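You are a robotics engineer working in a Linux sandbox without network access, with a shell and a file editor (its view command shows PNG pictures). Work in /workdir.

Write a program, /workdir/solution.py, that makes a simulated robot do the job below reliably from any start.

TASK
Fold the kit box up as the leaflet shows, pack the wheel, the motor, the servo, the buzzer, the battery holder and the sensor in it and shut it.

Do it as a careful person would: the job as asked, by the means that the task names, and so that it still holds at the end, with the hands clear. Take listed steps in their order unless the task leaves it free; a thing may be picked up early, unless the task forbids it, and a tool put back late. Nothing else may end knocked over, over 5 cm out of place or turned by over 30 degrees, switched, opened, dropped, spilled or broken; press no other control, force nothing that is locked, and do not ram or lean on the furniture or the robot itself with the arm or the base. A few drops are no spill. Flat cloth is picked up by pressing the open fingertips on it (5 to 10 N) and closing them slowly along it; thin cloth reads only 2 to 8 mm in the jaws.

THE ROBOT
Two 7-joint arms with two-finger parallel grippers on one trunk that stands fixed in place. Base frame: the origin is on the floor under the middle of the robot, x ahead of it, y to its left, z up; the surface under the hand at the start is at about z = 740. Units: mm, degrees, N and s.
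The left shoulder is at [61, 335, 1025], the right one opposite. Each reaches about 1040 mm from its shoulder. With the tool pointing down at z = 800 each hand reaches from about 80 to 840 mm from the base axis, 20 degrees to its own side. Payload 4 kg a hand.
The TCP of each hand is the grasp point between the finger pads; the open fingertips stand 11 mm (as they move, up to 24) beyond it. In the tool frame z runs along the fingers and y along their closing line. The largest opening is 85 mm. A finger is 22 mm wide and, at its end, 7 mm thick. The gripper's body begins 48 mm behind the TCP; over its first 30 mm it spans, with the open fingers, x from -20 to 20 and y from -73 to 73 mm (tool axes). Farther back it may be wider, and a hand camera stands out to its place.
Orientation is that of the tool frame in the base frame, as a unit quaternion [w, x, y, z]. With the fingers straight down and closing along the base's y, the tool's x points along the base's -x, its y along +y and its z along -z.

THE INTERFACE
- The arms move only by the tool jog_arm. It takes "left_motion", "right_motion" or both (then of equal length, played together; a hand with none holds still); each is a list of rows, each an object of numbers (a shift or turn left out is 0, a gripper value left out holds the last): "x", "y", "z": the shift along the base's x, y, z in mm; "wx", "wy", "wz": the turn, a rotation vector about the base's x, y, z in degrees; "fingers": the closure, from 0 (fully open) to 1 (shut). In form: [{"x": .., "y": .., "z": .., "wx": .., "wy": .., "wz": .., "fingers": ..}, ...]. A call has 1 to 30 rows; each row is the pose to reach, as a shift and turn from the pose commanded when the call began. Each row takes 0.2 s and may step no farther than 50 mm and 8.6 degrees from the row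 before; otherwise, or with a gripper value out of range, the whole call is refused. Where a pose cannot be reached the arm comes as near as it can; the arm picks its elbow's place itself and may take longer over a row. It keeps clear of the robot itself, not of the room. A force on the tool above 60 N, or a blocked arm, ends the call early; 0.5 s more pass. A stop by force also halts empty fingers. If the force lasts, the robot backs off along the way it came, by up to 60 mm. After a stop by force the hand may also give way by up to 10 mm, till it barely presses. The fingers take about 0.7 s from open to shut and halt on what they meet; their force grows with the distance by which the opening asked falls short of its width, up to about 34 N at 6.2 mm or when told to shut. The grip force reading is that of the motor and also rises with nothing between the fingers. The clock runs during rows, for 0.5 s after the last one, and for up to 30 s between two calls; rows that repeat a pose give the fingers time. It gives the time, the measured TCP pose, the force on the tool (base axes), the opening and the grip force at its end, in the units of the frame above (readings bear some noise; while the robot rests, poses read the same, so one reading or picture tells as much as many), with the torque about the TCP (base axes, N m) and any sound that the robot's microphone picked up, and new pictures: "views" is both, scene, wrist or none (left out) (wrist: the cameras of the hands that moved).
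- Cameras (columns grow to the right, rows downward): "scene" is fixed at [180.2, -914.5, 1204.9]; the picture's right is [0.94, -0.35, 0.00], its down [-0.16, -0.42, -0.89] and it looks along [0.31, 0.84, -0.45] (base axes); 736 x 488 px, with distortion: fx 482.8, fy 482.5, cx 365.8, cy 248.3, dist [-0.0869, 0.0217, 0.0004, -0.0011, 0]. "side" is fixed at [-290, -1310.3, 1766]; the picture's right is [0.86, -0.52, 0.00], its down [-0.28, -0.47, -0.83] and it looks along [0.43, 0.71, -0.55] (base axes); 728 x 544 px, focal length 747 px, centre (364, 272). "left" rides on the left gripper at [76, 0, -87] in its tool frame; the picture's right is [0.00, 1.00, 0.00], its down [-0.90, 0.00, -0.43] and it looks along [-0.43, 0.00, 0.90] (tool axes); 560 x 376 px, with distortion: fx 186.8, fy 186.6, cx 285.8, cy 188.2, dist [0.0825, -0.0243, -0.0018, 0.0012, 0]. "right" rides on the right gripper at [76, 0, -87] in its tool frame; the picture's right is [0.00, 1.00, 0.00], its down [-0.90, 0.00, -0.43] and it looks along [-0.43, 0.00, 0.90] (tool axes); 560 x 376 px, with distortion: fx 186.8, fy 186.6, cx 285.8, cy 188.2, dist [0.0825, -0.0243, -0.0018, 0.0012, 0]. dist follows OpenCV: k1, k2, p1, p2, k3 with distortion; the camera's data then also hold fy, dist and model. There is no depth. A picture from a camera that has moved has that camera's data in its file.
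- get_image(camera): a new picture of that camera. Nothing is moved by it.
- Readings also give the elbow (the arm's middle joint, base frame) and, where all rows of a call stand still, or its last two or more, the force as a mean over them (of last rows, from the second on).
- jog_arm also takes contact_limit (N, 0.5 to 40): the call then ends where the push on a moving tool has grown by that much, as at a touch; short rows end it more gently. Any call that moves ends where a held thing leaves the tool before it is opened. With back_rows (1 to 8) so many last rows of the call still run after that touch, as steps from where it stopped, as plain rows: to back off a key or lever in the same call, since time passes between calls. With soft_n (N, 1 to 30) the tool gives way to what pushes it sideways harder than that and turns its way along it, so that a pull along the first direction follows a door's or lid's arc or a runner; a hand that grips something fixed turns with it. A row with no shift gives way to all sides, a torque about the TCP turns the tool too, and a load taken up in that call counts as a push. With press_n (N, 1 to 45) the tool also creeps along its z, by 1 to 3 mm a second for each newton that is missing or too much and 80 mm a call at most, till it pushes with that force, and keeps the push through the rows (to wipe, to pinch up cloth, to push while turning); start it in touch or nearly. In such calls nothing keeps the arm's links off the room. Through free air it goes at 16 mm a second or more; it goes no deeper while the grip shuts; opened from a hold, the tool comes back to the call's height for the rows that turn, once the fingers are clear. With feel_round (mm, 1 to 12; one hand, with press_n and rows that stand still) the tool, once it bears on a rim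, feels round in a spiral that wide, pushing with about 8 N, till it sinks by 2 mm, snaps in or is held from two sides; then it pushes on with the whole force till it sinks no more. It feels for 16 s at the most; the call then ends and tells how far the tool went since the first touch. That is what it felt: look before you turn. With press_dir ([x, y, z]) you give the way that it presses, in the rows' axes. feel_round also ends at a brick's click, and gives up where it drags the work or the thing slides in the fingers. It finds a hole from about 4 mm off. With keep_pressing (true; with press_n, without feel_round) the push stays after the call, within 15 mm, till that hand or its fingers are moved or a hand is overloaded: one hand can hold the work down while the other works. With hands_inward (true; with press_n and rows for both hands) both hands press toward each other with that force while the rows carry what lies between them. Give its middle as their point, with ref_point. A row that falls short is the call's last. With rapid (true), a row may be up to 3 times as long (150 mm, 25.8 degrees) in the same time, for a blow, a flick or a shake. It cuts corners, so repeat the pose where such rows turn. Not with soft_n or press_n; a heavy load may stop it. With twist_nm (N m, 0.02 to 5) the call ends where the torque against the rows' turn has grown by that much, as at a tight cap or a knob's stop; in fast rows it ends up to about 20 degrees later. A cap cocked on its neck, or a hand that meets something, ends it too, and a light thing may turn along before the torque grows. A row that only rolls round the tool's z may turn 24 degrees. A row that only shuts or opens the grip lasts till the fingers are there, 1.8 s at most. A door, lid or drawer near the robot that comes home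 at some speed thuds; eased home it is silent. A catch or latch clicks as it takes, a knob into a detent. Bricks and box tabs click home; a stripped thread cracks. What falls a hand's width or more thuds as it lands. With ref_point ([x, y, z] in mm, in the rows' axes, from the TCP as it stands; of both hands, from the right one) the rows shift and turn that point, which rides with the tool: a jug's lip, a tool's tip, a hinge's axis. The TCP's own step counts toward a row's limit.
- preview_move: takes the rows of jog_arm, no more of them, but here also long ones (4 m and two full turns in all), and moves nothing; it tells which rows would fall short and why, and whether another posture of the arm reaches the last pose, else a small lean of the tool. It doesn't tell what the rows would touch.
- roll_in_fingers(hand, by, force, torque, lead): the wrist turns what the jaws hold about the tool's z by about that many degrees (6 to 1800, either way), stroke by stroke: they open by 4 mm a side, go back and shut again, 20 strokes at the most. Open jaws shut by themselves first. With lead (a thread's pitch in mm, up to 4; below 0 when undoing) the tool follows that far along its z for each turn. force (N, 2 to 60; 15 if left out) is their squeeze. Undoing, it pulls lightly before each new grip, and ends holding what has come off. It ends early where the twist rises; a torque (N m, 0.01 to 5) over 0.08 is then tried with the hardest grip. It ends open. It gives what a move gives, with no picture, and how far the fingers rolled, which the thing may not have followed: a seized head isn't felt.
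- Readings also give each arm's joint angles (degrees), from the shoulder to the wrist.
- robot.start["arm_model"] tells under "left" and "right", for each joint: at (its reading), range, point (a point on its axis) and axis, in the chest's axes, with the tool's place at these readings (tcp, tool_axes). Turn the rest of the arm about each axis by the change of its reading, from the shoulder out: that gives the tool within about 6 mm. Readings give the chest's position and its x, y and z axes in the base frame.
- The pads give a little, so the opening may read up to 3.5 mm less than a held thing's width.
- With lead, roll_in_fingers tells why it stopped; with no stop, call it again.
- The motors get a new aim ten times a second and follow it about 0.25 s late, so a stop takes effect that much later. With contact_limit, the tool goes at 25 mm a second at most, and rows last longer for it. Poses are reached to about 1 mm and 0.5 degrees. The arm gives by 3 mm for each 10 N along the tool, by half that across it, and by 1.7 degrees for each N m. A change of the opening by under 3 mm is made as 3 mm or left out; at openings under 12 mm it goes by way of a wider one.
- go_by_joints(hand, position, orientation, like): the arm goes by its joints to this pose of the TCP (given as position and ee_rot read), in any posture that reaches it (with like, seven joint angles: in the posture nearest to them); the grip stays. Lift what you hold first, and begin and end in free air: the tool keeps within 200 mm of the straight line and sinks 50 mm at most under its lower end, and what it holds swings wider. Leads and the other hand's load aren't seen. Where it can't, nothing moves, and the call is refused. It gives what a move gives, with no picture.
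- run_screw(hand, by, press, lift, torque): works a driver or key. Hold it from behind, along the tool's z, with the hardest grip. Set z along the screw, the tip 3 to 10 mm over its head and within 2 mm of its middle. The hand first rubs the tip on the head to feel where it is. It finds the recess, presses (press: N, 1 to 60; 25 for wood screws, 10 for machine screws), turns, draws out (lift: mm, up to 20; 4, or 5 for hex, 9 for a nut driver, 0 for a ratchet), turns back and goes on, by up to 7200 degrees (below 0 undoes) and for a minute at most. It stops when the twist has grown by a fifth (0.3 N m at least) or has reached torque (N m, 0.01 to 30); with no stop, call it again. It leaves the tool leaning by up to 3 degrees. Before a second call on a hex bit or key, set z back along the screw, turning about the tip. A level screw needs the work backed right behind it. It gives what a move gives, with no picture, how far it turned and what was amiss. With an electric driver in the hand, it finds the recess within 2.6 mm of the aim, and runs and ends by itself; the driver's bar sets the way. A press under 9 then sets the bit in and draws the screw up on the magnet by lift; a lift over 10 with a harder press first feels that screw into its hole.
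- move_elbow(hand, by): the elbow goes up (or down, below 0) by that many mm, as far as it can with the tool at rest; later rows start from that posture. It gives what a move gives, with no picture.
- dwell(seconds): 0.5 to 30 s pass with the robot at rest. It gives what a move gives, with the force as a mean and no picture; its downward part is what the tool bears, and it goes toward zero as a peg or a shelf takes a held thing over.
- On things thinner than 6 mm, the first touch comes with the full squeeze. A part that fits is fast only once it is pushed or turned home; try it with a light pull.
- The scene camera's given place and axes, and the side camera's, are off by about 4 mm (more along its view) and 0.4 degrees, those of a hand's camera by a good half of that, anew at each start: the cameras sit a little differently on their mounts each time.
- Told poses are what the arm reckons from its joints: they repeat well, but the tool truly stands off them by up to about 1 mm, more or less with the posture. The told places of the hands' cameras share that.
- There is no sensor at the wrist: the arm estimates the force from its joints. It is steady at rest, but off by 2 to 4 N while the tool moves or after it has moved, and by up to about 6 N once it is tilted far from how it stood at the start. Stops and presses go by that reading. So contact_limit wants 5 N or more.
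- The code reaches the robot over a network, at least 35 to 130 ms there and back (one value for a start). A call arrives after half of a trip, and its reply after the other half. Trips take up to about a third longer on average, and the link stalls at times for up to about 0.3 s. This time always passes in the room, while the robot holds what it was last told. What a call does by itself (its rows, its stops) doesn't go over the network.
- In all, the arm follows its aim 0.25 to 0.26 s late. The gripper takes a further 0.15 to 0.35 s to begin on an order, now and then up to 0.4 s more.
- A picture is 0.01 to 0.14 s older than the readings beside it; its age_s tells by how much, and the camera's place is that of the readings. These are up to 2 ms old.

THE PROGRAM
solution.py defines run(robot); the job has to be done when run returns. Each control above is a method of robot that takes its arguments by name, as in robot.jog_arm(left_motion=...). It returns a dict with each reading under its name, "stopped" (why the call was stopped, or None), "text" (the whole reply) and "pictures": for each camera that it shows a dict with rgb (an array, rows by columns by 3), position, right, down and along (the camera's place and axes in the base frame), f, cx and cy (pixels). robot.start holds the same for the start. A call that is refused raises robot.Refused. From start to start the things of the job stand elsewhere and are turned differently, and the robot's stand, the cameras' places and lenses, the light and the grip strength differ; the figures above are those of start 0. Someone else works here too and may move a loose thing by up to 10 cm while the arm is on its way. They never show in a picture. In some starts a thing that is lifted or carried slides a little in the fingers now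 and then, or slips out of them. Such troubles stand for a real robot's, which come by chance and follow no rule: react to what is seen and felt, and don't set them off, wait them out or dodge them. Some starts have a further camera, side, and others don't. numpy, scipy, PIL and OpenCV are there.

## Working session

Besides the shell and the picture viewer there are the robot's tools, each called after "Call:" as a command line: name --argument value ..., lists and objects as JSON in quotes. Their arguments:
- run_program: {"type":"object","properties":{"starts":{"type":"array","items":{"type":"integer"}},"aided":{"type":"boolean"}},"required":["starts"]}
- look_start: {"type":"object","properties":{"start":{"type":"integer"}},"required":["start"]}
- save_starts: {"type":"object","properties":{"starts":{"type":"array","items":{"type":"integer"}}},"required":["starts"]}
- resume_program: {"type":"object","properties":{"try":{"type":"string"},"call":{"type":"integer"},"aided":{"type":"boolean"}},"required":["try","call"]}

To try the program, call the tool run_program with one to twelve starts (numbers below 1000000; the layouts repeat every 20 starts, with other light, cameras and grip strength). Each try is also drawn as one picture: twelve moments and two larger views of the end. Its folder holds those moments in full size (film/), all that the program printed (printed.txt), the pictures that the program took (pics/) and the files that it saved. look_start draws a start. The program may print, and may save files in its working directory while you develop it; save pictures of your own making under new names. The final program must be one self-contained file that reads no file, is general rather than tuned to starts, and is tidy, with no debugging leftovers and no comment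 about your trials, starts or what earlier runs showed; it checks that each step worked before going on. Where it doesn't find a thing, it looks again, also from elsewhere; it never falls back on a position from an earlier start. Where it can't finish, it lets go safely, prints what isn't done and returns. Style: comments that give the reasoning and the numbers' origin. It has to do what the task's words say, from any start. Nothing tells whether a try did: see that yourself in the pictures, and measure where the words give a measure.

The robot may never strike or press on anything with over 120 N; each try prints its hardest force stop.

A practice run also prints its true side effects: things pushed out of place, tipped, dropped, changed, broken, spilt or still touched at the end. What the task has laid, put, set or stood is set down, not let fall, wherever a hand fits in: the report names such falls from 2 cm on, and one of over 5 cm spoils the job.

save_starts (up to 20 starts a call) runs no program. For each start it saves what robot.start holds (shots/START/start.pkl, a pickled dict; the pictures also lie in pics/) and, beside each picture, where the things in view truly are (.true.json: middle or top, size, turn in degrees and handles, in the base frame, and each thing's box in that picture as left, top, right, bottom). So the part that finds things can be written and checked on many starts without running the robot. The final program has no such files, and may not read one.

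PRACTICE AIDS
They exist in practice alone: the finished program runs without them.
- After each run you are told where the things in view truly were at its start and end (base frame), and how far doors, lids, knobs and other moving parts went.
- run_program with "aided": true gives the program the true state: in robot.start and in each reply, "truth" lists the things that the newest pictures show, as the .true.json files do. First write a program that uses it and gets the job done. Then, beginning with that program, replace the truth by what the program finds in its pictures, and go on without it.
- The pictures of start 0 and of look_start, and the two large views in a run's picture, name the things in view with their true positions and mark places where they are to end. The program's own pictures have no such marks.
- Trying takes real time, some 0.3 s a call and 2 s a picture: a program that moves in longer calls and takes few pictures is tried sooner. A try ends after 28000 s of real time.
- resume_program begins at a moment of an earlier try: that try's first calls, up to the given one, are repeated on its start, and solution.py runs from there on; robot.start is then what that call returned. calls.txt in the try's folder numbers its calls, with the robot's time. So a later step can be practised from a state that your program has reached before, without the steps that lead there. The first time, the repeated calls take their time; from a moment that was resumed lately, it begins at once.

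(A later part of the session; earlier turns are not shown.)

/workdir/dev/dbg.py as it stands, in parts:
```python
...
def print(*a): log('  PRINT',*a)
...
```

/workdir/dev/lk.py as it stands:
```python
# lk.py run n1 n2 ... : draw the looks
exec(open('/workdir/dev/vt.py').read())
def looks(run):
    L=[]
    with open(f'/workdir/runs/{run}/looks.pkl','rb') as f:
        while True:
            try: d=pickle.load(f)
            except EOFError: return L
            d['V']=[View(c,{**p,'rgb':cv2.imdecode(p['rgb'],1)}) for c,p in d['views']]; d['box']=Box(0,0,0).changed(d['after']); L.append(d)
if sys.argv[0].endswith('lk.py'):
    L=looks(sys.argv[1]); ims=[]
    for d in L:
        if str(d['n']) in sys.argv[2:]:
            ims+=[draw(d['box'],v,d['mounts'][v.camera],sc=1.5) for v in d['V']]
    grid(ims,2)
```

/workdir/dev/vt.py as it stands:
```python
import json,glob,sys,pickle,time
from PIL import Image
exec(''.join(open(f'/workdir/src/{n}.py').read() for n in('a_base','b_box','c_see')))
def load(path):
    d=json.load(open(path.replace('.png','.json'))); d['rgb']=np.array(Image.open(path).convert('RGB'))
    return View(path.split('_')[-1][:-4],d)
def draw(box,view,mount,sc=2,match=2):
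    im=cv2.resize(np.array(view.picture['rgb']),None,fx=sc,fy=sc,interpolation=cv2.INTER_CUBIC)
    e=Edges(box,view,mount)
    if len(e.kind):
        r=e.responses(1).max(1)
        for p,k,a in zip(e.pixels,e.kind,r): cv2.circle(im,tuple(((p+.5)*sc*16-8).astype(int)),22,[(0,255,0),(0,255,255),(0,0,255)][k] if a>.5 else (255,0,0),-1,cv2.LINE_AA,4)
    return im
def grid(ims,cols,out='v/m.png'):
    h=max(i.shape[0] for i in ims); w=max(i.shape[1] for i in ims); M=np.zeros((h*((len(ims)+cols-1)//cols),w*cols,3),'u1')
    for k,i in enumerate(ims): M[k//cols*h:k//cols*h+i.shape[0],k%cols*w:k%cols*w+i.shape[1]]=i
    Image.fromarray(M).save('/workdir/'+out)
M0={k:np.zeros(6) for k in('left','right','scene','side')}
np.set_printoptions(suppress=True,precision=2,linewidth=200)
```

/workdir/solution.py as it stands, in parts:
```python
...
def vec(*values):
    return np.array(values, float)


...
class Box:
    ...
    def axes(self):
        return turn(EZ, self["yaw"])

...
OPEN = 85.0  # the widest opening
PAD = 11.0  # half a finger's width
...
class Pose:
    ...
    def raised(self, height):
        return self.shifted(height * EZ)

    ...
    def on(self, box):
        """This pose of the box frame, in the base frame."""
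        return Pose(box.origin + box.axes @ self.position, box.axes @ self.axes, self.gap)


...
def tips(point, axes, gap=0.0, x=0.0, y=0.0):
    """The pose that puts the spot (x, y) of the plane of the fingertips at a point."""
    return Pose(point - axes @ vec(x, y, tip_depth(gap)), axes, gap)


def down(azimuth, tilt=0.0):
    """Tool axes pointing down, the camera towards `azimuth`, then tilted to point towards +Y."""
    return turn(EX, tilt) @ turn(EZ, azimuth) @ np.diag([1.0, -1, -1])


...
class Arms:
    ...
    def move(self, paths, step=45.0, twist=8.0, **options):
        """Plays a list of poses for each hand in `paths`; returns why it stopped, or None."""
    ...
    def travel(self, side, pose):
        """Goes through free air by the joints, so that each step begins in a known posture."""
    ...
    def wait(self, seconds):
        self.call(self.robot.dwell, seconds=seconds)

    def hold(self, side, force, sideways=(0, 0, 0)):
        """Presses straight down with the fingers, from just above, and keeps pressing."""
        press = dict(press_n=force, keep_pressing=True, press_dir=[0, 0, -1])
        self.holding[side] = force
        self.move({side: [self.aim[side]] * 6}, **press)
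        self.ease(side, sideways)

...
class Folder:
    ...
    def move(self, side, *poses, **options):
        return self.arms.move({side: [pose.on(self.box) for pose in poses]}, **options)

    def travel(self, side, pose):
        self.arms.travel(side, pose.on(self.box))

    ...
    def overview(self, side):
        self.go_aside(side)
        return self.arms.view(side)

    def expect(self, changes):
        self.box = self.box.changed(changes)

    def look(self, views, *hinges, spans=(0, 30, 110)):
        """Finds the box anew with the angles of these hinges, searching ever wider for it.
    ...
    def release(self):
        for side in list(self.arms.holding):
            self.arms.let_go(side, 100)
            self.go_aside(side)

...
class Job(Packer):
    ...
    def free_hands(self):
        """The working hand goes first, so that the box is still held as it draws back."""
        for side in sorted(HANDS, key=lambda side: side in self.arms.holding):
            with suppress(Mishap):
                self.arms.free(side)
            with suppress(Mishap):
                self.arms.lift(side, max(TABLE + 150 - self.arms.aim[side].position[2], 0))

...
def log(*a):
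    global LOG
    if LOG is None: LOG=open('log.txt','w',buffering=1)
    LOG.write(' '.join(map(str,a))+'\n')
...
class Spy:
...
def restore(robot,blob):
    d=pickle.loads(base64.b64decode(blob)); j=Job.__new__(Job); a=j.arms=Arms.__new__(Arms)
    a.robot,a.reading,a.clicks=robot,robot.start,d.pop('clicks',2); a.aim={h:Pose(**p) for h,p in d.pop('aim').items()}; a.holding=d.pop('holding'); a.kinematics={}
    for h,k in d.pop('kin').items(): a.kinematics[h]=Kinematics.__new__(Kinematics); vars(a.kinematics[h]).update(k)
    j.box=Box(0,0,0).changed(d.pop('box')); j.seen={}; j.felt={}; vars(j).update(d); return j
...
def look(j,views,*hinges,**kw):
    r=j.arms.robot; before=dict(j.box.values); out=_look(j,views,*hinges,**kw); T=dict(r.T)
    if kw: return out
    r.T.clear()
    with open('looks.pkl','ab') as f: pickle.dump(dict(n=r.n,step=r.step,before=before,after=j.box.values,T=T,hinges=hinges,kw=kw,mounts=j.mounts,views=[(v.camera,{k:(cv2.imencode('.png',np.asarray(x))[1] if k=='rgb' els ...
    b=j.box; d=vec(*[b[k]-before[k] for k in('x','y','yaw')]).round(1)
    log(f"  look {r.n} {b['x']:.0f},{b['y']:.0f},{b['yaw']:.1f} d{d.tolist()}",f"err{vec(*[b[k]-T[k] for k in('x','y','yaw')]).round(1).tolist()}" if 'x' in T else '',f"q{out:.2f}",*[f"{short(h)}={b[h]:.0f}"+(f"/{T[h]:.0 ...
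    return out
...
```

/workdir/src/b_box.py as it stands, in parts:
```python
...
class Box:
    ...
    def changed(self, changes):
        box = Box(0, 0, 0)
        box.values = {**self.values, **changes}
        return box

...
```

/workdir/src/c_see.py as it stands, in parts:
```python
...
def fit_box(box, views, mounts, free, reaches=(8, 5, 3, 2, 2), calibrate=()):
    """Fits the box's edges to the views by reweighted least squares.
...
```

```bash
cd /workdir && cat src/d_parts.py src/f_pack.py
```

```text
# ---------------------------------------------------------------------------- seeing the parts

BLACK, WHITE, STEEL = (45, 45, 45), (205, 205, 200), (140, 142, 145)
YELLOW, BLUE, PURPLE, RED = (205, 160, 25), (35, 55, 115), (85, 45, 120), (170, 45, 40)
LILAC, WOOD, GREY, SHADED_CARD = (160, 140, 175), (170, 130, 80), (130, 132, 122), (105, 75, 45)
# What a part may lie on: its height above the table, and its colour.
BOARD, BARE, FLOOR = (9.0, WOOD), (0.0, GREY), (2 * HALF, SHADED_CARD)


def block(x0, x1, y0, y1):
    return np.array([(x0, y0), (x1, y0), (x1, y1), (x0, y1)], float)


def disc(radius, x=0.0, y=0.0, step=15):
    angles = np.arange(0, 360, step)
    return vec(x, y) + radius * np.stack([cos(angles), sin(angles)], 1)


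class Part:
    """A part as upright prisms (outline, foot, top, colour), measured on rectified pictures.

    Its x runs along its long side.  `grips` gives its width between the jaws for each turn of the
    hand against it, the best first.  `slot` is its place and turn in the box frame.
    `least` lies half way between its own score in a picture and that of other things.
    """

    def __init__(self, name, prisms, grips, slot, least):
        self.name, self.prisms, self.grips, self.slot, self.least = name, prisms, grips, slot, least
        self.height = max(top for _, _, top, _ in prisms)
        self.outline = np.vstack([outline for outline, *_ in prisms])

    def drawn(self, yaw, ground, cell, eye):
        """A picture in the plane of the part's top, and a weight that spans it and 6 mm more.

        The eye's place counts from the middle of the part's foot.
        """
        fine, half = 4, int(48 / cell)
        image = np.full(((2 * half + 1) * fine,) * 2 + (3,), ground, np.uint8)
        covered = np.zeros(image.shape[:2], np.uint8)
        for outline, foot, top, colour in self.prisms:
            for z in np.linspace(foot, top, 1 + int((top - foot) / 2)):
                corners = turned(outline, yaw)
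                corners += (eye[:2] - corners) * (self.height - z) / (eye[2] - z)
                corners = np.round((corners / cell + half + 0.5) * fine - 0.5).astype(np.int32)
                cv2.fillPoly(image, [corners], [c * (1 if z == top else 0.65) for c in colour])
                cv2.fillPoly(covered, [corners], 1)
        outside, inside = (cv2.distanceTransform(mask, cv2.DIST_L2, 3) * cell / fine
                           for mask in (1 - covered, covered))
        # Shadows and neighbours spoil the rim, so the part's own markings count for more.
        weight = 0.45 * (outside < 6) + 0.55 * (inside > 2)
        image, weight = (cv2.resize(a.astype(np.float32), (2 * half + 1,) * 2,
                                    interpolation=cv2.INTER_AREA) for a in (image, weight))
        return tones(cv2.GaussianBlur(image, (0, 0), 0.7)), weight / weight.sum()


# The slots leave room for the fingers beside each part, and for the lid's wings and flap along the
# walls.  The back row is filled first, so that no part is carried over another, and in each row
# the middle, where the fingers need the neighbours' places.
PARTS = [
    Part("battery holder",
         [(block(-31, 31, -17, 17), 0, 17, BLACK), (block(-22, 5, -7.5, -2.5), 17, 17, STEEL),
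          (block(17, 26, 5.5, 10), 17, 18, RED)],
         grips={0: 34, 90: 62}, slot=(0, -38, 90), least=0.55),
    Part("wheel",
         [(disc(25), 0, 18, BLACK), (disc(19.5), 18, 18, WHITE), (disc(17), 18, 18, (70, 60, 50))]
         + [(turned(block(0, 18, -1, 1), yaw), 18, 18, WHITE) for yaw in range(0, 360, 72)]
         + [(disc(5), 18, 18, WHITE), (disc(2), 18, 18, BLACK)],
         grips=dict.fromkeys((0, 90, 45, 135), 50), slot=(-54, -24, 0), least=0.6),
    Part("servo",
         [(block(-16.5, 0.5, 19, 21), 2, 18, WHITE), (block(-27, 27, 5.5, 8), 0, 19, BLACK),
          (block(-20, 20, -21, 15), 0, 20, BLACK), (block(-15, 15, -15, -1), 20, 20, PURPLE),
          (block(-13, 13, -10.5, -5.5), 20, 20, LILAC)],
         grips={0: 42, 90: 54}, slot=(53, -26, 0), least=0.6),
    Part("motor",
         [(block(24, 29, -9, 9), 2, 17, BLACK), (block(7, 25, -10, 10), 1, 18, STEEL),
          (block(-30, 7, -11, 11), 0, 19, YELLOW), (disc(2.7, -19), 19, 23, WHITE)],
         grips={0: 22, 90: 60}, slot=(4, 37, 90), least=0.65),
    Part("buzzer",
         [(block(-22, 22, -3.5, 3.5), 0, 2, WHITE), (disc(15), 0, 18, WHITE),
          (disc(2.5), 18, 18, BLACK)],
         grips=dict.fromkeys((0, 45, 135, 90), 30), slot=(-42, 46, 90), least=0.65),
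    Part("sensor",
         [(block(-24, 24, -11, 11), 0, 5, BLUE)]
         + [prism for x in (-13, 13)
            for prism in ((disc(8, x), 5, 18, STEEL), (disc(6.5, x), 18, 18, BLACK))],
         grips={0: 22, 90: 48}, slot=(47, 44, 90), least=0.5),
]


def tones(rgb):
    """Lightness and two hues on a log scale, where exposure and colour cast are mere offsets.

    The hues weigh more, as shade changes them less.
    """
    return np.log(rgb + 30) @ np.float32([[0.33, 1.8, -1.8], [0.33, 0, 3.6], [0.33, -1.8, -1.8]])


def correlation(image, pattern, weight):
    """The weighted, normalised correlation of a pattern with each place of an image."""
    def summed(values, kernel):
        return cv2.filter2D(values, -1, kernel, borderType=cv2.BORDER_REPLICATE)
    pattern = pattern - (pattern * weight[..., None]).sum((0, 1))
    contrast = (pattern ** 2 * weight[..., None]).sum()
    product = sum(summed(image[..., k], pattern[..., k] * weight) for k in range(3))
    spread = summed((image ** 2).sum(2), weight) - (summed(image, weight) ** 2).sum(2)
    # A faint likeness, as of a stain or a shadow, is to count for little.
    return product / np.sqrt(contrast * np.maximum(spread, 0.5 * contrast))


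class Sighting:
    """Where a part seems to lie; `merit` is above 0 where it looks like enough to itself."""

    def __init__(self, part, score, place, yaw, ground):
        self.merit, self.place, self.yaw, self.ground = score - part.least, place, yaw, ground
        self.outline = place + turned(part.outline, yaw)


def match_part(part, view, mount, middle, reach, cell, yaws, ground, count=1):
    """The best matches within `reach` of a place, in the view rectified at the part's top."""
    z, cells = TABLE + ground[0] + part.height, int((reach + 48) / cell)
    steps = cell * np.arange(-cells, cells + 1)
    x, y = np.meshgrid(middle[0] + steps, middle[1] + steps)
    pixels = view.project(np.stack([x, y, np.full(x.shape, z)], -1), mount)
    image = tones(sample(view.rgb, pixels))
    eye = view.mounted(mount)[0] - vec(*middle, TABLE + ground[0])
    scores = np.array([correlation(image, *part.drawn(yaw, ground[1], cell, eye)) for yaw in yaws])
    within = view.holds(pixels, 12) & (np.hypot(x - middle[0], y - middle[1]) <= reach)
    best, found = np.where(within, scores.max(0), -1), []
    for _ in range(count):
        at = np.unravel_index(best.argmax(), best.shape)
        yaw = yaws[scores[:, at[0], at[1]].argmax()]
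        found.append(Sighting(part, best[at], vec(x[at], y[at]), yaw, ground))
        best[np.hypot(x - x[at], y - y[at]) < 25] = -1
    return found


def spot_part(part, view, mount, middle, reach, box):
    """Looks for a part coarsely all round a place, then finely where it looks likeliest."""
    def grounds(place):
        return [FLOOR] if (abs(box.local(place)) < 90).all() else [BOARD, BARE]

    def matches(place, reach, cell, yaws, count=1):
        found = [seen for ground in grounds(place)
                 for seen in match_part(part, view, mount, place, reach, cell, yaws, ground, count)]
        return sorted(found, key=lambda seen: -seen.merit)[:count]
    # The ends of most parts look alike from afar, so both ways round are tried again.
    steps = np.r_[-15:16:5, 165:196:5]
    seen = max((matches(seen.place, 16, 1.2, seen.yaw + steps)[0]
                for seen in matches(middle, reach, 2.5, range(0, 360, 15), 3)),
               key=lambda seen: seen.merit)
    return match_part(part, view, mount, seen.place, 2, 0.7, seen.yaw + np.arange(-3, 4),
                      seen.ground)[0]
# ---------------------------------------------------------------------------- packing

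# The folded walls, seen from above.
WALLS = [block(-98, -95, -90, 93), block(95, 98, -90, 93), block(-98, 98, 84, 93),
         block(-98, 98, -93, -87)]
# Places in front of the left arm to look for parts from, each with the camera's azimuth.
LOOKOUTS = [(515, 260, 0), (455, 60, 0), (600, 280, -90), (370, 280, -90), (455, -120, 0)]
WAYS = disc(1, step=5).T


def clearance(shapes, places, obstacles):
    """How far convex shapes, set at each place, keep from convex obstacles; below 0 they overlap."""
    room, reach = np.full(places.shape[:-1], np.inf), places @ WAYS
    for shape in shapes:
        for obstacle in obstacles:
            gaps = (obstacle @ WAYS).min(0) - (shape @ WAYS).max(0) - reach
            room = np.minimum(room, gaps.max(-1))
    return room


def finger_room(gap, yaw, places, others):
    """A finger is 13 mm thick at the parts' height, and 31 mm at the walls' top."""
    def prints(thickness):
        return [turned(block(-PAD, PAD, s * gap / 2, s * (gap / 2 + thickness)), yaw)
                for s in (-1, 1)]
    return np.minimum(clearance(prints(13), places, others), clearance(prints(31), places, WALLS))


class Packer(Folder):
    """Packs the parts with the left hand, on whose side they lie."""

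    def __init__(self, robot):
        super().__init__(robot)
        self.seen = {}  # each part's newest sighting
        self.felt = {}  # where the hand has felt parts come to rest on the box's floor

    def view_of(self, place, azimuth, height):
        """A picture with the place in its middle: the camera looks back at the tool's axis."""
        self.arms.travel("left", tips(vec(*place, TABLE + height), down(azimuth), OPEN))
        return self.arms.view("left")

    def spot(self, part, view, middle, reach):
        """Notes where a part lies, or forgets its place if it isn't to be seen."""
        self.seen[part] = spot_part(part, view, self.mounts["left"], middle, reach, self.box)
        if self.seen[part].merit < 0:
            del self.seen[part]

    def look_in_box(self, parts):
        view = self.view_of(self.box.placed(0, -35), 90, 150)
        self.look([view])
        for part in parts:
            self.spot(part, view, self.box.placed(0, 0), 100)

    def search(self, part):
        """Looks from one place after another till the part is seen, noting others on the way."""
        for x, y, azimuth in LOOKOUTS:
            if part not in self.seen:
                view = self.view_of(vec(x, y), azimuth, 220)
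                for other in [other for other in PARTS if other not in self.seen]:
                    self.spot(other, view, vec(x, y), 280)
        if part not in self.seen:
            if part not in self.felt:
                raise GiveUp(f"the {part.name} isn't to be seen")
            self.seen[part] = self.felt[part]

    def neighbours(self, part):
        """The other parts' outlines in the box frame."""
        return [self.box.local(seen.outline) for other, seen in self.seen.items() if other is not part]

    def grip_room(self, part, grip):
        seen = self.seen[part]
        return finger_room(part.grips[grip] + 16, seen.yaw + grip - self.box["yaw"],
                           self.box.local(seen.place), self.neighbours(part))

    def free_place(self, part, grip):
        """The place nearest a part's slot with room for it and the fingers, and the hand's turn."""
        places, others = np.mgrid[-70:71, -64:61].reshape(2, -1).T, self.neighbours(part)
        later = [vec(*other.slot[:2]) + turned(other.outline, other.slot[2])
                 for other in PARTS[PARTS.index(part) + 1:]]
        choices = []
        for yaw in (0, 90):
            body = [turned(part.outline, yaw - grip)]
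            # The lid's wings and flap need 9 mm along the walls.
            room = np.min([finger_room(part.grips[grip] + 8, yaw, places, others),
                           clearance(body, places, others), clearance(body, places, WALLS) - 9], 0)
            # A part is seen and set down to about 2 mm; less room than that costs dear.
            cost = (np.linalg.norm(places - part.slot[:2], axis=1) + 10 * np.maximum(2 - room, 0)
                    + 3 * np.maximum(2 - clearance(body, places, later), 0))
            choices.append((cost.min(), *places[cost.argmin()], yaw))
        return min(choices)[1:]

    def hand_poses(self, part, grip):
        """The poses to take a part and to set it down in, as upright as the arm allows."""
        seen, width = self.seen[part], part.grips[grip]
        x, y, yaw = self.free_place(part, grip)

        def pose(place, ground, azimuth, lean, roll):
            # The fingertips stay 2.5 mm off the ground, however the tool leans.
            z = TABLE + ground[0] + 2.5 + PAD * abs(sin(lean)) + width / 2 * abs(sin(roll))
            return tips(vec(*place, z), down(azimuth) @ turn(EY, lean) @ turn(EX, roll), width)

        def rating(pair):
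            (a, room_a), (b, room_b) = map(self.arms.kinematics["left"].posture, pair)
            # The wrist can't pass its end, so the turn on the way has to be the short one.
            return min(room_a, room_b, 15) - 0.02 * abs(a[6] - b[6]) - 100 * (abs(a[6] - b[6]) > 150)

        def preference(pair):
            # The room's wall may stand as near as y = 480: the camera is best kept away from it.
            camera = pair[0].position + 76 * pair[0].axes[:, 0]
            return rating(pair) - 0.3 * max(camera[1] - 420, 0)
        for lean, roll in ((0, 0), (8, 0), (-8, 0), (0, 6), (0, -6),
                           (16, 0), (-16, 0), (0, 12), (0, -12)):
            best = max(((pose(seen.place, seen.ground, seen.yaw + grip + first, lean, roll),
                         pose(self.box.placed(x, y), FLOOR, self.box["yaw"] + yaw + second, lean, 0))
                        for first in (0, 180) for second in (0, 180)), key=preference)
            if rating(best) > 0:
                return best
        raise GiveUp(f"the {part.name} is out of reach")

    def pick_up(self, part, balked):
        """Returns the pose to set the part down in, or None if it isn't in the fingers.

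        `balked` lists the places and grips that have failed, so that another grip is tried there.
        """
        def best_grip():
            place = self.seen[part].place
            return max(part.grips, key=lambda grip: min(self.grip_room(part, grip), 3) - 8 * sum(
                grip == old and np.linalg.norm(place - there) < 8 for there, old in balked))
        arms, before = self.arms, self.seen[part]
        take, _ = self.hand_poses(part, best_grip())
        above = 75 if (abs(self.box.local(before.place)) < 170).all() else 55
        arms.travel("left", take.opened(OPEN).raised(above))
        # It may have been moved meanwhile, and from here it is seen much better.
        self.spot(part, arms.view("left"), before.place, 120)
        if part not in self.seen or np.linalg.norm(self.seen[part].place - before.place) > 20:
            return None
        grip = best_grip()
        take, put = self.hand_poses(part, grip)
        wide = take.opened(min(take.gap + np.clip(16 + self.grip_room(part, grip), 10, 20), OPEN))
        arms.travel("left", wide.raised(above - 15))
        short = arms.feel_down("left", wide, 8)
        # The board's edge may stop a finger up to 9 mm short; anything higher is a part or a wall.
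        if short < 10:
            take = take.raised(short + 5 if short > 2 else 0).opened(0)
            arms.move({"left": [take]})
            arms.move({"left": [take.raised(35)]}, step=12)
            if arms.holds_part("left"):
                return put
        arms.move({"left": [wide.raised(above)]})
        balked.append((self.seen[part].place, grip))
        return None

    def put_in(self, part, put):
        """Carries a part low up to the box, lifts it over the wall and sets it down."""
        arms, put, start = self.arms, put.opened(0), self.arms.aim["left"]
        here = self.box.local(start.position[:2])
        # At 155 mm from the box's middle, the hand may turn without touching the walls.
        before = start if abs(here).max() < 155 else Pose(
            vec(*self.box.placed(*here * 155 / abs(here).max()), start.position[2]), put.axes, 0)
        over = put.raised(68)
        path = [before, before.raised(over.position[2] - before.position[2]), over]
        for pose in path:
            arms.move({"left": [pose]}, step=30)
            if not arms.holds_part("left"):
                return
        short = arms.feel_down("left", put.raised(-4), 6)
        if not arms.holds_part("left"):
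            return
        if short > 30:
            # Higher than any part: the box isn't where it was.  The part goes back meanwhile.
            arms.move({"left": path[::-1] + [start]}, step=30)
            arms.feel_down("left", start.raised(-45), 6)
        else:
            yaw = self.seen[part].yaw + to_rotvec(put.axes @ start.axes.T)[2]
            self.felt[part] = Sighting(part, 1, put.position[:2], yaw, FLOOR)
        free = arms.aim["left"].opened(arms.gap("left") + 9)
        arms.move({"left": [free]})
        arms.move({"left": [free.raised(20), free.raised(80)]}, step=20)

    def lies_packed(self, part):
        """In the box, and 6 mm or more from its walls."""
        seen = self.seen.get(part)
        return bool(seen and seen.ground is FLOOR
                    and clearance([self.box.local(seen.outline)], np.zeros(2), WALLS) > 6)

    def strayed(self, part):
        """A part that fell into the box may take up the others' room."""
        off = np.linalg.norm(self.box.local(self.seen[part].place) - part.slot[:2])
        return (part not in self.felt and off > 12
                and max(self.grip_room(part, grip) for grip in part.grips) > 0)

    def pack(self, part):
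        """A part that is moved or slips out on the way is sought and taken again."""
        if self.arms.holding:
            self.travel("right", self.behind_lid(240))
            self.release()
        balked = []
        for attempt in range(6):
            self.search(part)
            if self.lies_packed(part) and not (attempt < 4 and self.strayed(part)):
                return
            put = self.pick_up(part, balked)
            if put:
                self.felt.pop(part, None)
                self.put_in(part, put)
                self.arms.lift("left", 60)
                self.look_in_box([part])

    def pack_strays(self):
        """Takes stock of the box, and fetches back what has left it."""
        self.look_in_box(PARTS)
        for part in PARTS:
            self.pack(part)
```

```bash
cd /workdir && cat dev/dbg.py mkd dev/c2.py dev/ed.py; cat sm
```

```text
import pickle, base64, time, traceback
LOG=None
def log(*a):
    global LOG
    if LOG is None: LOG=open('log.txt','w',buffering=1)
    LOG.write(' '.join(map(str,a))+'\n')
SH={'left side':('side',1),'right side':('side',-1),'left front ear':('ear',1,1),'right front ear':('ear',-1,1),'left back ear':('ear',1,-1),'right back ear':('ear',-1,-1),'front wall':'front','wall top':'top','inner wall':'inner','back wall':'back','lid':'lid','left lid wing':('wing',1),'right lid wing':('wing',-1),'lid flap':'flap'}
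def short(k): return k if isinstance(k,str) else k[0]+''.join('+' if x>0 else '-' for x in k[1:])
class Spy:
    def __init__(s,robot,n=0): s.r=robot; s.start=robot.start; s.Refused=robot.Refused; s.n=n; s.T={}; s.things={}; s.peak=0; s.elbow=0; s.t=0; s.verbose=0
    def __getattr__(s,name):
        def call(**k):
            try: r=getattr(s.r,name)(**k)
            except s.r.Refused as e: s.n+=1; log('  REFUSED',s.n,name,str(e)[:200]); raise
            s.n+=1; s.t=r.get('t',s.t)
            t=r.get('truth') or []
            if isinstance(t,dict): t=t.get('things',t)
            for x in t:
                s.things[x['name']]=x
                if x['name']=='kit box': s.T.update(x=x['centre'][0],y=x['centre'][1],yaw=wrap(x['yaw']-180))
                elif x['name'][8:] in SH: s.T[SH[x['name'][8:]]]=x['now']
            known=('hardest press','taken','stops so far','left_','right_','chest','truth','text','pictures','stopped','left joints allow','right joints allow')
            for key,v in r.items():
                if key!='t' and not key.startswith(known): log('  NOTE',s.n,key[:50],':',str(v)[:130])
            if r.get('stopped'): log('  STOP',s.n,r['stopped'][:110])
            if name!='get_image':
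                F={h:np.linalg.norm(r[h+'_ft_force']) for h in HANDS if h not in s.job.arms.holding}
                s.peak=max([s.peak,*F.values()]); s.elbow=max(s.elbow,r['left_elbow'][1])
                if s.verbose:
                    old=s.__dict__.get('vT',{}); s.verbose=0
                    for c in CAMS:
                        try: p=s.get_image(camera=c)['pictures'][c]; cv2.imwrite(f'v{s.n}_{c}.png',np.asarray(p['rgb'])[...,::-1])
                        except s.r.Refused: pass
                    s.verbose=1; s.vT={**old,**s.T}
                    log('   ',s.n,name[:3],f"e{r['left_elbow'][1]:.0f}",*[f"{h[0]}{np.round(r[h+'_ft_force']).astype(int).tolist()}g{r[h+'_finger_gap']:.0f}".replace(', ',',') for h in HANDS],*[f"{short(h)}={v:.0f}" for h,v in s.vT.items() if abs(v-old.get(h,999))>1])
            return r
        return call
def state(j): return {k:v for k,v in vars(j).items() if k not in('arms','box','seen','felt')}|dict(clicks=j.arms.clicks,box=j.box and j.box.values,aim={h:vars(p) for h,p in j.arms.aim.items()},holding=dict(j.arms.holding),kin={h:vars(k) for h,k in j.arms.kinematics.items()})
def restore(robot,blob):
    d=pickle.loads(base64.b64decode(blob)); j=Job.__new__(Job); a=j.arms=Arms.__new__(Arms)
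    a.robot,a.reading,a.clicks=robot,robot.start,d.pop('clicks',2); a.aim={h:Pose(**p) for h,p in d.pop('aim').items()}; a.holding=d.pop('holding'); a.kinematics={}
    for h,k in d.pop('kin').items(): a.kinematics[h]=Kinematics.__new__(Kinematics); vars(a.kinematics[h]).update(k)
    j.box=Box(0,0,0).changed(d.pop('box')); j.seen={}; j.felt={}; vars(j).update(d); return j
_look=Job.look
def look(j,views,*hinges,**kw):
    r=j.arms.robot; before=dict(j.box.values); out=_look(j,views,*hinges,**kw); T=dict(r.T)
    if kw: return out
    r.T.clear()
    with open('looks.pkl','ab') as f: pickle.dump(dict(n=r.n,step=r.step,before=before,after=j.box.values,T=T,hinges=hinges,kw=kw,mounts=j.mounts,views=[(v.camera,{k:(cv2.imencode('.png',np.asarray(x))[1] if k=='rgb' else x) for k,x in v.picture.items()}) for v in views]),f)
    b=j.box; d=vec(*[b[k]-before[k] for k in('x','y','yaw')]).round(1)
    log(f"  look {r.n} {b['x']:.0f},{b['y']:.0f},{b['yaw']:.1f} d{d.tolist()}",f"err{vec(*[b[k]-T[k] for k in('x','y','yaw')]).round(1).tolist()}" if 'x' in T else '',f"q{out:.2f}",*[f"{short(h)}={b[h]:.0f}"+(f"/{T[h]:.0f}" if h in T else '') for h in hinges],*[f"({short(h)} {T[h]:.0f})" for h in HINGES if h in T and h not in hinges and abs(T[h]-b[h])>3])
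    return out
Job.look=look
_spot=spot_part
def spot_part(part,view,mount,middle,reach,box):
    r=SPY; s=_spot(part,view,mount,middle,reach,box); t=r.things.get(part.name)
    with open('parts.pkl','ab') as f: pickle.dump(dict(n=r.n,name=part.name,middle=middle,reach=reach,box=box.values,things=dict(r.things),mount=mount,pic={k:(cv2.imencode('.png',np.asarray(x))[1] if k=='rgb' else x) for k,x in view.picture.items()}),f)
    e=''
    if t and s.merit>0: e=f"err{((s.place-t['centre'][:2])@turn(EZ,t['yaw'])[:2,:2]).round(1).tolist()},{wrap(s.yaw-t['yaw'],72 if part.name=='wheel' else 180):.0f} z{t['foot_top_z'][0]-TABLE:.0f} tilt{t['tilt']}"
    if s.merit>0 and s.ground==FLOOR: e+=f" in box {box.local(s.place).round().tolist()}"
    log(f"  see {r.n} {part.name[:3]} r{reach}",f"{s.merit:.2f} {s.place.round().tolist()} g{s.ground[0]:.0f}" if s.merit>0 else f"NONE {s.merit:.2f} {t and (t['centre'],t['tilt'])}",e)
    return s
_holds=Arms.holds_part
def holds(a,side):
    g=a.gap(side)
    if abs(g-a.__dict__.get('_g',0))>.5: log(f"  gap {a.robot.n} {g}")
    a._g=g; return _holds(a,side)
Arms.holds_part=holds
_feel=Arms.feel_down
def feel_down(a,side,pose,limit):
    h=_feel(a,side,pose,limit)
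    if not(-1.5<h<(1.5 if limit==8 else 5)): log(f"  short {a.robot.n} {h:.1f} limit {limit}")
    return h
Arms.feel_down=feel_down
_of=outline_found
def outline_found(box,view,mount,panels):
    q=_of(box,view,mount,panels); log(f"  outline {SPY.n} {panels} {q:.2f}",{k:round(SPY.T.get(k,-1)) for k in('back','lid','flap')})
    with open('shut.pkl','ab') as f: pickle.dump((box.values,mount,view.picture),f)
    return q
def print(*a): log('  PRINT',*a)
NAMES='find aim room far near ear+- ear-- ear++ ear-+ frontup crease roll back shift wing+ wing- flap pack-bat pack-whe pack-ser pack-mot pack-buz pack-sen all shut'.split()
def steps(j):
    def checked(check):
        def f():
            ok=check()
            if not ok: log('  CHECK FAILED',j.arms.robot.n)
            return ok
        return f
    S=list(j.steps()); assert len(S)==len(NAMES)
    return [(n,partial(j.do,a,checked(c))) for n,(_,a,c) in zip(NAMES,S)]
CAMS=('scene','side'); FROM=None; RESUME=None; UNTIL=None; VERBOSE=()
def run(robot):
    global SPY; SPY=spy=Spy(robot,RESUME[1] if RESUME else 0); j=restore(spy,RESUME[2]) if RESUME else Job(spy); spy.job=j; S={}; t0=time.time()
    todo=steps(j)
    if RESUME: todo=todo[[n for n,_ in todo].index(FROM or RESUME[0]):]
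    try:
        for name,f in todo:
            S[name]=(spy.n,base64.b64encode(pickle.dumps(state(j))).decode()); pickle.dump(S,open('states.pkl','wb'))
            if name==UNTIL: break
            spy.step=name; spy.peak=0; spy.elbow=0; spy.verbose=name in VERBOSE; n0=spy.n; log(f'# {name} call {n0} t={spy.t:.0f} real {time.time()-t0:.0f}'); out=f()
            if spy.elbow>340: log('  elbow',spy.elbow)
            if spy.peak>25: log('  peak',round(spy.peak))
        log('# finished',spy.n,spy.t,round(time.time()-t0))
    except GiveUp as e: log('FAIL',e); j.free_hands()
    except Exception: log('FAIL',traceback.format_exc()[-600:])
#!/bin/bash
# mkd [until] [verbose steps] [run_dir step]
cd /workdir; cat src/[a-z]_*.py dev/dbg.py > solution.py
echo "UNTIL='$1'; VERBOSE='$2'.split(',')" >> solution.py
if [ -n "$3" ]; then python3 - "$3" "$4" >> solution.py <<'P'
import pickle,sys
n,b=pickle.load(open(f'runs/{sys.argv[1]}/states.pkl','rb'))[sys.argv[2]]
print(f"RESUME=({sys.argv[2]!r},{n},{b!r})"); print('resume at call',n,file=sys.stderr)
P
fi
python3 -m py_compile solution.py
import sys; runs=sys.argv[1:]; sys.argv[0]='x'
exec(open('/workdir/dev/lk.py').read())
for run in runs:
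    L=looks(run); fs=sorted(glob.glob(f'/workdir/runs/{run}/pics/*_left.png'))
    V=[load(f) for f in fs[1:3]]; b=L[0]['box']; T=L[0]['T']; M=dict(L[0]['mounts'])
    out=[]
    for it in range(3):
        b2,M,q=fit_box(b,V,M,{"x":.5,"y":.5,"yaw":.1},calibrate=['left'])
        b3,_,q3=fit_box(b,V[1:],M,dict(x=5,y=5,yaw=2))
        if it in(0,2): out.append(f"{M['left'].round(1).tolist()} db {b2['x']-b['x']:.1f},{b2['y']-b['y']:.1f} q{q:.2f} single {b3['x']-T['x']:.1f},{b3['y']-T['y']:.1f}")
    r=[]
    for v in V:
        e=Edges(b2,v,M['left']); e.match(3); miss=((v.project(e.place(b2.frames()),M['left'])-e.pixels)*e.normal).sum(1)
        r.append(f"o{np.median(miss[e.kind==0]):.2f}±{miss[e.kind==0].std():.2f} c±{miss[e.kind==1].std():.2f}")
    print(run[9:],' | '.join(out),*r)
class Ed:
    def __init__(s,p): s.p='/workdir/src/'+p+'.py'; s.s=open(s.p).read()
    def r(s,a,b):
        assert s.s.count(a)>=1,a
        s.s=s.s.replace(a,b); return s
    def between(s,a,b,new):
        i=s.s.index(a); j=s.s.index(b,i+1) if b else len(s.s); s.s=s.s[:i]+new+s.s[j:]; return s
    def w(s): open(s.p,'w').write(s.s)
#!/usr/bin/env python3
# brief of the logs: only what is unusual
import sys,glob,re
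n=sys.argv[1] if len(sys.argv)>1 else sorted(glob.glob('/workdir/runs/*'))[-1].split('/')[-1][:3]
for d in sorted(glob.glob(f'/workdir/runs/{n}*')):
    print('===',d.split('/')[-1]); step=''; last=None; oor=0
    for l in open(d+'/log.txt'):
        l=l.rstrip(); show=True
        if l.startswith('#'):
            step=l.split()[1]; show='finished' in l
        elif l.startswith('  look'):
            m=re.search(r'd\[(.*?)\]',l); dd=list(map(float,m.group(1).split(','))); m=re.search(r'err\[(.*?)\]',l); e=list(map(float,m.group(1).split(','))) if m else [0]*3
            q=float(re.search(r'q([\d.]+)',l).group(1)); pairs=[(int(a),int(b)) for a,b in re.findall(r'=(-?\d+)/(-?\d+)',l)]; un=re.findall(r'\((\S+) (-?\d+)\)',l)
            usual=dict(top=(88,96),inner=(83,92),flap=(-12,64),lid=(20,34),back=(10,48),front=(20,91)); odd=[k for k,v in un if not(k.startswith('ear') and (-32<=int(v)<=0 or 82<=int(v)<=91) or k in usual and usual[k][0]<=int(v)<=usual[k][1] or k.startswith('wing') and 85<=int(v)<=95)]
            show=max(abs(e[0]),abs(e[1]))>3.5 or abs(e[2])>1.3 or q<.55 or any(abs(a-b)>9 and not(b>150 or b in range(55,60)) for a,b in pairs) or odd or (max(map(abs,dd[:2]))>6 and step not in('room','far','near'))
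            l=re.sub(r' \((\S+) (-?\d+)\)',lambda m:m.group(0) if m.group(1) in odd else '',l)
        elif 'hardest press' in l: show=False
        elif l.startswith('  outline'): show=float(re.search(r'\] ([\d.]+)',l).group(1))<.9
        elif l.startswith('  see'):
            m=re.search(r'r\d+ ([\d.]+) .*err\[(.*?)\]',l); show=not m or float(m.group(1))<.08 or max(abs(float(x)) for x in m.group(2).split(','))>5; l=re.sub(r"NONE \{.*'centre': (\[.*?\]).*'tilt': (\d+).*",r'NONE \1 tilt \2',l)
        elif l.startswith('  gap'): show=abs(float(l.split()[2])-dict(bat=34,mot=22,buz=30,sen=22,whe=50,ser=42).get(step[5:],0))>1.5
        elif 'STOP' in l: show=not('held thing' in l and not step.startswith('pack') or 'as much as was asked' in l and re.search(r'row 1[6-9]',l))
        elif 'out of reach' in l:
            oor+=1; show=last!=step; last=step; l=re.sub(r'out of reach.*?\(row \d+:','OOR',l).replace(' (1 is at the shoulder)','')
        elif 'click, click' in l or 'clicks 2' in l or re.search(r'pinched 9\.[0-5]',l) or re.match(r'0\.[7-9]\d+ ',l): show=False
        if show: print(f'[{step}]',l.strip()[:170])
```

```bash
cd /workdir && cat dev/lk.py && python3 dev/c2.py 069_start{2..11}
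```

```text
# lk.py run n1 n2 ... : draw the looks
exec(open('/workdir/dev/vt.py').read())
def looks(run):
    L=[]
    with open(f'/workdir/runs/{run}/looks.pkl','rb') as f:
        while True:
            try: d=pickle.load(f)
            except EOFError: return L
            d['V']=[View(c,{**p,'rgb':cv2.imdecode(p['rgb'],1)}) for c,p in d['views']]; d['box']=Box(0,0,0).changed(d['after']); L.append(d)
if sys.argv[0].endswith('lk.py'):
    L=looks(sys.argv[1]); ims=[]
    for d in L:
        if str(d['n']) in sys.argv[2:]:
            ims+=[draw(d['box'],v,d['mounts'][v.camera],sc=1.5) for v in d['V']]
    grid(ims,2)
2 [0.0, 0.1, 0.1, -0.2, -2.1, -5.5] db 0.1,0.3 q0.82 single 0.8,-0.3 | [0.0, 0.1, 0.1, -0.2, -2.1, -5.5] db 0.1,0.3 q0.82 single 0.8,-0.3 o-0.03±0.54 c±0.52 o0.00±0.54 c±0.49
3 [0.0, 0.0, -0.4, 2.0, 2.3, -3.3] db -0.9,0.4 q0.87 single -1.2,-0.6 | [0.0, 0.0, -0.4, 2.0, 2.3, -3.3] db -0.9,0.4 q0.87 single -1.2,-0.6 o-0.02±0.53 c±0.59 o-0.08±0.65 c±0.45
4 [-0.1, 0.1, -0.3, 1.6, -2.1, -4.6] db 0.7,-1.1 q0.83 single 0.5,-1.3 | [-0.1, 0.1, -0.3, 1.6, -2.1, -4.6] db 0.7,-1.1 q0.83 single 0.5,-1.3 o-0.02±0.50 c±0.56 o0.03±0.50 c±0.46
5 [0.1, -0.1, 0.0, 0.8, 1.1, -2.0] db -1.4,0.4 q0.80 single -1.0,-0.7 | [0.1, -0.1, 0.0, 0.8, 1.1, -2.0] db -1.4,0.4 q0.80 single -1.0,-0.7 o0.00±0.53 c±0.57 o-0.01±0.65 c±0.47
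6 [0.0, -0.1, -0.0, 1.3, 0.9, -2.9] db 1.6,0.0 q0.83 single 0.0,0.3 | [0.0, -0.1, -0.0, 1.3, 0.9, -2.9] db 1.6,-0.0 q0.83 single 0.0,0.3 o-0.08±0.54 c±0.60 o-0.06±0.64 c±0.55
7 [-0.1, 0.1, -0.1, -1.4, 1.2, -5.0] db 0.2,0.3 q0.86 single 0.6,0.3 | [-0.1, 0.1, -0.1, -1.4, 1.2, -5.0] db 0.2,0.3 q0.86 single 0.6,0.3 o-0.07±0.53 c±0.59 o-0.02±0.59 c±0.48
8 [-0.0, 0.1, -0.3, -0.1, -3.0, 4.8] db -1.9,0.5 q0.83 single -1.0,-0.3 | [-0.0, 0.1, -0.3, -0.1, -3.0, 4.8] db -1.9,0.5 q0.83 single -1.0,-0.3 o-0.02±0.56 c±0.71 o-0.02±0.65 c±0.56
9 [0.1, 0.1, -0.0, 1.9, -1.9, -0.4] db -0.0,0.4 q0.84 single 0.1,-1.0 | [0.1, 0.1, -0.0, 1.9, -1.9, -0.4] db -0.0,0.4 q0.84 single 0.1,-1.0 o-0.00±0.55 c±0.57 o-0.05±0.62 c±0.44
10 [-0.1, 0.1, -0.0, 1.4, 0.5, 1.8] db 0.8,1.4 q0.84 single 0.4,0.4 | [-0.1, 0.1, -0.0, 1.3, 0.5, 1.8] db 0.8,1.4 q0.84 single 0.3,0.5 o-0.12±0.56 c±0.58 o-0.04±0.67 c±0.48
11 [-0.1, -0.3, -0.1, -0.3, -0.8, -2.3] db -0.2,-2.0 q0.77 single -0.6,-2.8 | [-0.1, -0.3, -0.1, -0.3, -0.8, -2.3] db -0.2,-2.0 q0.77 single -0.6,-2.8 o0.13±0.50 c±0.60 o0.09±0.63 c±0.52
```

```bash
cd /workdir && cut -c1-150 runs/069_start11/log.txt | head -90
```

```text
# find call 0 t=0 real 0
# aim call 10 t=26 real 14
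  look 13 477,-134,-20.7 d[-0.3, 0.1, 0.0] err[-0.3, -0.7, 0.3] q0.86
  look 20 476,-136,-20.7 d[-0.2, -2.1, -0.0] err[-0.6, -2.8, 0.3] q0.76
# room call 20 t=54 real 28
  look 33 463,-137,-9.1 d[15.8, 2.6, -9.1] err[-0.2, -0.4, -0.1] q0.95
# far call 33 t=78 real 43
  look 36 463,-139,-9.2 d[-0.2, -1.6, -0.1] err[-0.3, -2.0, -0.2] q0.71
  look 45 464,-138,-9.2 d[1.1, 0.6, -0.1] err[-0.3, -0.3, -0.2] q0.95
  STOP 57 stopped in row 6 (right hand): the held thing left the tool; the commanded pose is now the measured one
  look 61 463,-138,-9.5 d[-0.0, 0.0, 0.0] err[-0.4, -0.2, 0.5] q0.89 side+=87/87 (ear+- -21) (ear++ -21)
# near call 61 t=136 real 84
  STOP 73 stopped in row 5 (right hand): the held thing left the tool; the commanded pose is now the measured one
  look 77 464,-139,-8.8 d[0.0, -0.0, -0.0] err[0.2, -0.8, 0.2] q0.91 side-=86/85 (ear++ -21)
# ear+- call 77 t=177 real 111
  look 89 464,-139,-8.7 d[-0.0, 0.0, 0.0] err[-0.4, -0.7, 0.3] q0.98 ear+-=86/86 (ear++ -21)
# ear-- call 89 t=206 real 136
  look 101 464,-139,-8.6 d[-0.0, -0.0, 0.0] err[-0.4, -1.0, 0.4] q0.97 ear--=88/86 (ear++ -21)
# ear++ call 101 t=246 real 168
  look 108 463,-138,-8.5 d[-1.1, 1.4, 0.1] err[-0.5, -0.6, 0.5] q0.96 (ear++ -21)
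  look 117 463,-139,-8.7 d[0.0, -1.9, -0.2] err[-0.5, -2.4, 0.3] q0.53
  look 129 462,-139,-8.6 d[0.0, -0.0, 0.0] err[-0.5, -2.5, 0.4] q0.64 ear++=85/86
# ear-+ call 129 t=298 real 202
  look 141 462,-140,-8.5 d[0.0, -0.0, 0.0] err[0.1, -2.5, 0.5] q0.61 ear-+=87/86
# frontup call 141 t=338 real 228
  look 152 462,-141,-8.6 d[-0.0, -0.0, -0.0] err[-0.5, -2.7, 0.4] q0.68 front=50/49 (ear++ 90)
# crease call 152 t=367 real 250
  look 164 462,-140,-8.6 d[0.0, 0.1, 0.0] err[-0.5, -2.3, 0.4] q0.66 front=46/34 top=34/53
# roll call 164 t=394 real 273
  NOTE 179 heard : click, click
  look 184 462,-140,-8.5 d[0.0, 0.5, 0.0] err[-0.1, -2.9, 0.5] q0.73 front=79/90 top=94/90 inner=91/90 (ear-- 86) (ear+- 86)
# back call 184 t=436 real 307
  look 191 459,-141,-8.2 d[-2.6, -1.2, 0.2] err[-1.8, -3.1, 0.8] q0.74 (front 90) (top 90) (ear-- 86) (ear+- 86)
  PRINT Freeing the hands: the holding fingers have slipped off
  gap 197 85.2
  look 207 462,-122,-8.5 d[3.3, 18.7, -0.2] err[-0.5, -0.4, 0.5] q0.95 back=-1/-3 lid=1 (front 90) (inner 85) (ear-- 85) (ear+- 85)
  CHECK FAILED 207
  look 210 462,-125,-8.5 d[-0.4, -3.0, 0.0] err[-0.9, -3.4, 0.5] q0.75 (front 90) (inner 85) (ear-- 85)
  PRINT Freeing the hands: the holding fingers have slipped off
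  look 226 464,-104,-8.2 d[2.1, 21.1, 0.3] err[-0.8, -0.3, -0.2] q0.96 back=-1 lid=1 (front 90) (inner 84) (ear-- 85) (ear+- 85)
  CHECK FAILED 226
  look 229 464,-108,-8.1 d[-0.2, -3.3, 0.0] err[-1.0, -3.6, -0.1] q0.79 (front 90) (inner 84) (ear-- 85)
  look 238 465,-105,-8.2 d[1.0, 3.0, -0.1] err[-1.0, -0.6, -0.2] q0.94 (front 90) (inner 85) (ear-- 85)
  look 252 465,-105,-8.2 d[0.0, 0.0, 0.0] err[-25.0, -155.6, -0.2] q0.00 back=44/14 lid=27/16 (front 90) (inner 85) (ear-- 86) (ear+- 86)
  CHECK FAILED 252
FAIL it hasn't worked in 3 tries
```

```bash
cd /workdir && cat > dev/c3.py <<'E'
import sys; runs=sys.argv[1:]; sys.argv[0]='x'
exec(open('/workdir/dev/lk.py').read())
for run in runs:
    L=looks(run); fs=sorted(glob.glob(f'/workdir/runs/{run}/pics/*_left.png'))
    V=[load(f) for f in fs[1:3]]; b=L[0]['box']; T=L[0]['T']; M0=dict(L[0]['mounts'])
    later=[d for d in L[2:] if d['V'][0].camera=='left' and 'x' in d['T'] and d['step'] not in('shut',)]
    out=[]
    for free in ({"x":.5,"y":.5,"yaw":.1},{"x":.1,"y":.1,"yaw":.03},{}):
        b2,M,q=fit_box(b,V,M0,free,calibrate=['left'])
        E=[];Q=[]
        for d in later[:12]:
            bb=d['box'].changed({k:v for k,v in d['T'].items() if k in('x','y','yaw','front')})
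            b3,_,q3=fit_box(bb,d['V'],M,dict(x=5,y=5,yaw=2)); E.append([b3[k]-d['T'][k] for k in('x','y','yaw')]); Q.append(q3)
        E=np.array(E)
        out.append(f"{M['left'].round(1).tolist()} q{q:.2f} later {np.median(E,0).round(1).tolist()} max{abs(E[:,:2]).max():.1f} q{np.mean(Q):.2f}")
    print(run[9:],*out,sep='\n   ')
E
python3 dev/c3.py 069_start{2..11}
```

```text
2
   [0.0, 0.1, 0.1, -0.2, -2.1, -5.5] q0.82 later [-0.6, -0.5, 0.0] max1.3 q0.81
   [0.1, 0.1, 0.1, -0.0, -1.9, -5.6] q0.81 later [-0.6, -0.6, 0.0] max1.3 q0.81
   [0.1, 0.1, 0.1, -0.0, -1.9, -5.7] q0.81 later [-0.7, -0.6, 0.0] max1.3 q0.80
3
   [0.0, 0.0, -0.4, 2.0, 2.3, -3.3] q0.87 later [-1.0, -0.2, -0.2] max2.2 q0.83
   [0.1, 0.0, -0.5, 2.1, 2.6, -3.8] q0.83 later [-0.9, -0.3, -0.1] max1.9 q0.84
   [0.1, 0.0, -0.5, 2.2, 2.6, -3.9] q0.82 later [-0.9, -0.3, -0.1] max1.9 q0.84
4
   [-0.1, 0.1, -0.3, 1.6, -2.1, -4.6] q0.83 later [0.1, -1.6, 0.0] max2.2 q0.81
   [-0.2, 0.2, -0.2, 1.0, -2.4, -3.5] q0.79 later [-0.1, -1.5, -0.0] max2.0 q0.79
   [-0.2, 0.2, -0.2, 0.9, -2.5, -3.3] q0.76 later [-0.1, -1.5, 0.0] max2.0 q0.79
5
   [0.1, -0.1, 0.0, 0.8, 1.1, -2.0] q0.80 later [-1.3, -0.9, -0.0] max4.1 q0.79
   [0.3, -0.0, -0.1, 0.8, 2.1, -2.1] q0.74 later [-0.9, -0.6, 0.2] max4.3 q0.78
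   [0.4, -0.0, -0.2, 0.9, 2.2, -2.1] q0.73 later [-0.8, -0.6, 0.2] max4.3 q0.78
6
   [0.0, -0.1, -0.0, 1.3, 0.9, -2.9] q0.83 later [0.3, -0.0, 0.1] max2.6 q0.77
   [-0.1, -0.1, 0.1, 1.0, 0.5, -2.2] q0.74 later [-0.6, -0.2, -0.1] max2.2 q0.75
   [-0.2, -0.2, 0.1, 1.0, 0.3, -2.2] q0.73 later [-0.6, -0.2, -0.1] max2.2 q0.76
7
   [-0.1, 0.1, -0.1, -1.4, 1.2, -5.0] q0.86 later [-0.2, -0.3, 0.1] max1.0 q0.77
   [-0.1, 0.0, -0.1, -1.3, 1.3, -5.1] q0.85 later [-0.3, -0.3, 0.1] max1.1 q0.77
   [-0.1, 0.0, -0.0, -1.2, 1.2, -5.1] q0.85 later [-0.3, -0.3, 0.1] max1.2 q0.76
8
   [-0.0, 0.1, -0.3, -0.1, -3.0, 4.8] q0.83 later [-1.5, -0.5, 0.2] max3.1 q0.78
   [0.2, 0.2, -0.5, -0.4, -2.4, 4.2] q0.72 later [-1.1, -0.4, 0.4] max3.6 q0.76
   [0.2, 0.2, -0.5, -0.4, -2.6, 4.2] q0.69 later [-1.1, -0.6, 0.4] max3.8 q0.76
9
   [0.1, 0.1, -0.0, 1.9, -1.9, -0.4] q0.84 later [-0.7, -0.7, -0.1] max2.4 q0.82
   [0.2, 0.1, -0.0, 1.9, -1.8, -0.6] q0.83 later [-0.7, -0.7, -0.1] max2.5 q0.82
   [0.2, 0.1, -0.0, 2.0, -1.7, -0.6] q0.82 later [-0.7, -0.7, -0.1] max2.5 q0.82
10
   [-0.1, 0.1, -0.0, 1.4, 0.5, 1.8] q0.84 later [-0.4, 0.2, -0.3] max1.0 q0.78
   [-0.2, 0.0, 0.1, 2.1, 0.2, 0.6] q0.71 later [-0.6, 0.0, -0.5] max1.7 q0.75
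   [-0.2, -0.1, 0.1, 3.2, 0.1, 0.5] q0.69 later [-0.5, -0.0, -0.5] max2.4 q0.75
11
   [-0.1, -0.3, -0.1, -0.3, -0.8, -2.3] q0.77 later [-0.5, -2.8, 0.4] max3.2 q0.70
   [-0.3, -0.2, -0.1, -1.3, -1.6, -0.4] q0.62 later [-0.6, -2.7, 0.5] max3.4 q0.63
   [-0.3, -0.1, -0.1, -1.5, -1.7, -0.2] q0.61 later [-0.7, -2.6, 0.4] max3.4 q0.62
```

```bash
cd /workdir && ./mkd '' '' 069_start9 back && cat >> solution.py <<'E'
def run(robot):
    global SPY; SPY=spy=Spy(robot,RESUME[1]); j=restore(spy,RESUME[2]); spy.job=j; spy.step='x'
    j.release(); j.expect({'front':89.5,'top':92,'inner':88})
    for tilt,force in ((35,30),(48,25)):
        for Y in (89,91,93,95,97,87,85):
            j.look([j.overview('left')]); b0=j.box
            pose=tips(vec(0, Y, 56), down(90, -tilt), OPEN, x=PAD)
            try:
                j.travel('left',pose.raised(90)); j.move('left',pose.raised(8)); j.arms.hold('left',force); j.arms.wait(2)
                log('HOLD',tilt,Y,(b0.axes.T@(j.arms.pose('left').position-pose.on(b0).position)).round(1),j.arms.force('left').round(1))
                j.release()
            except Mishap as e: log('mishap',e); j.free_hands()
    j.look([j.overview('left')])
E
```

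```text
resume at call 185
```

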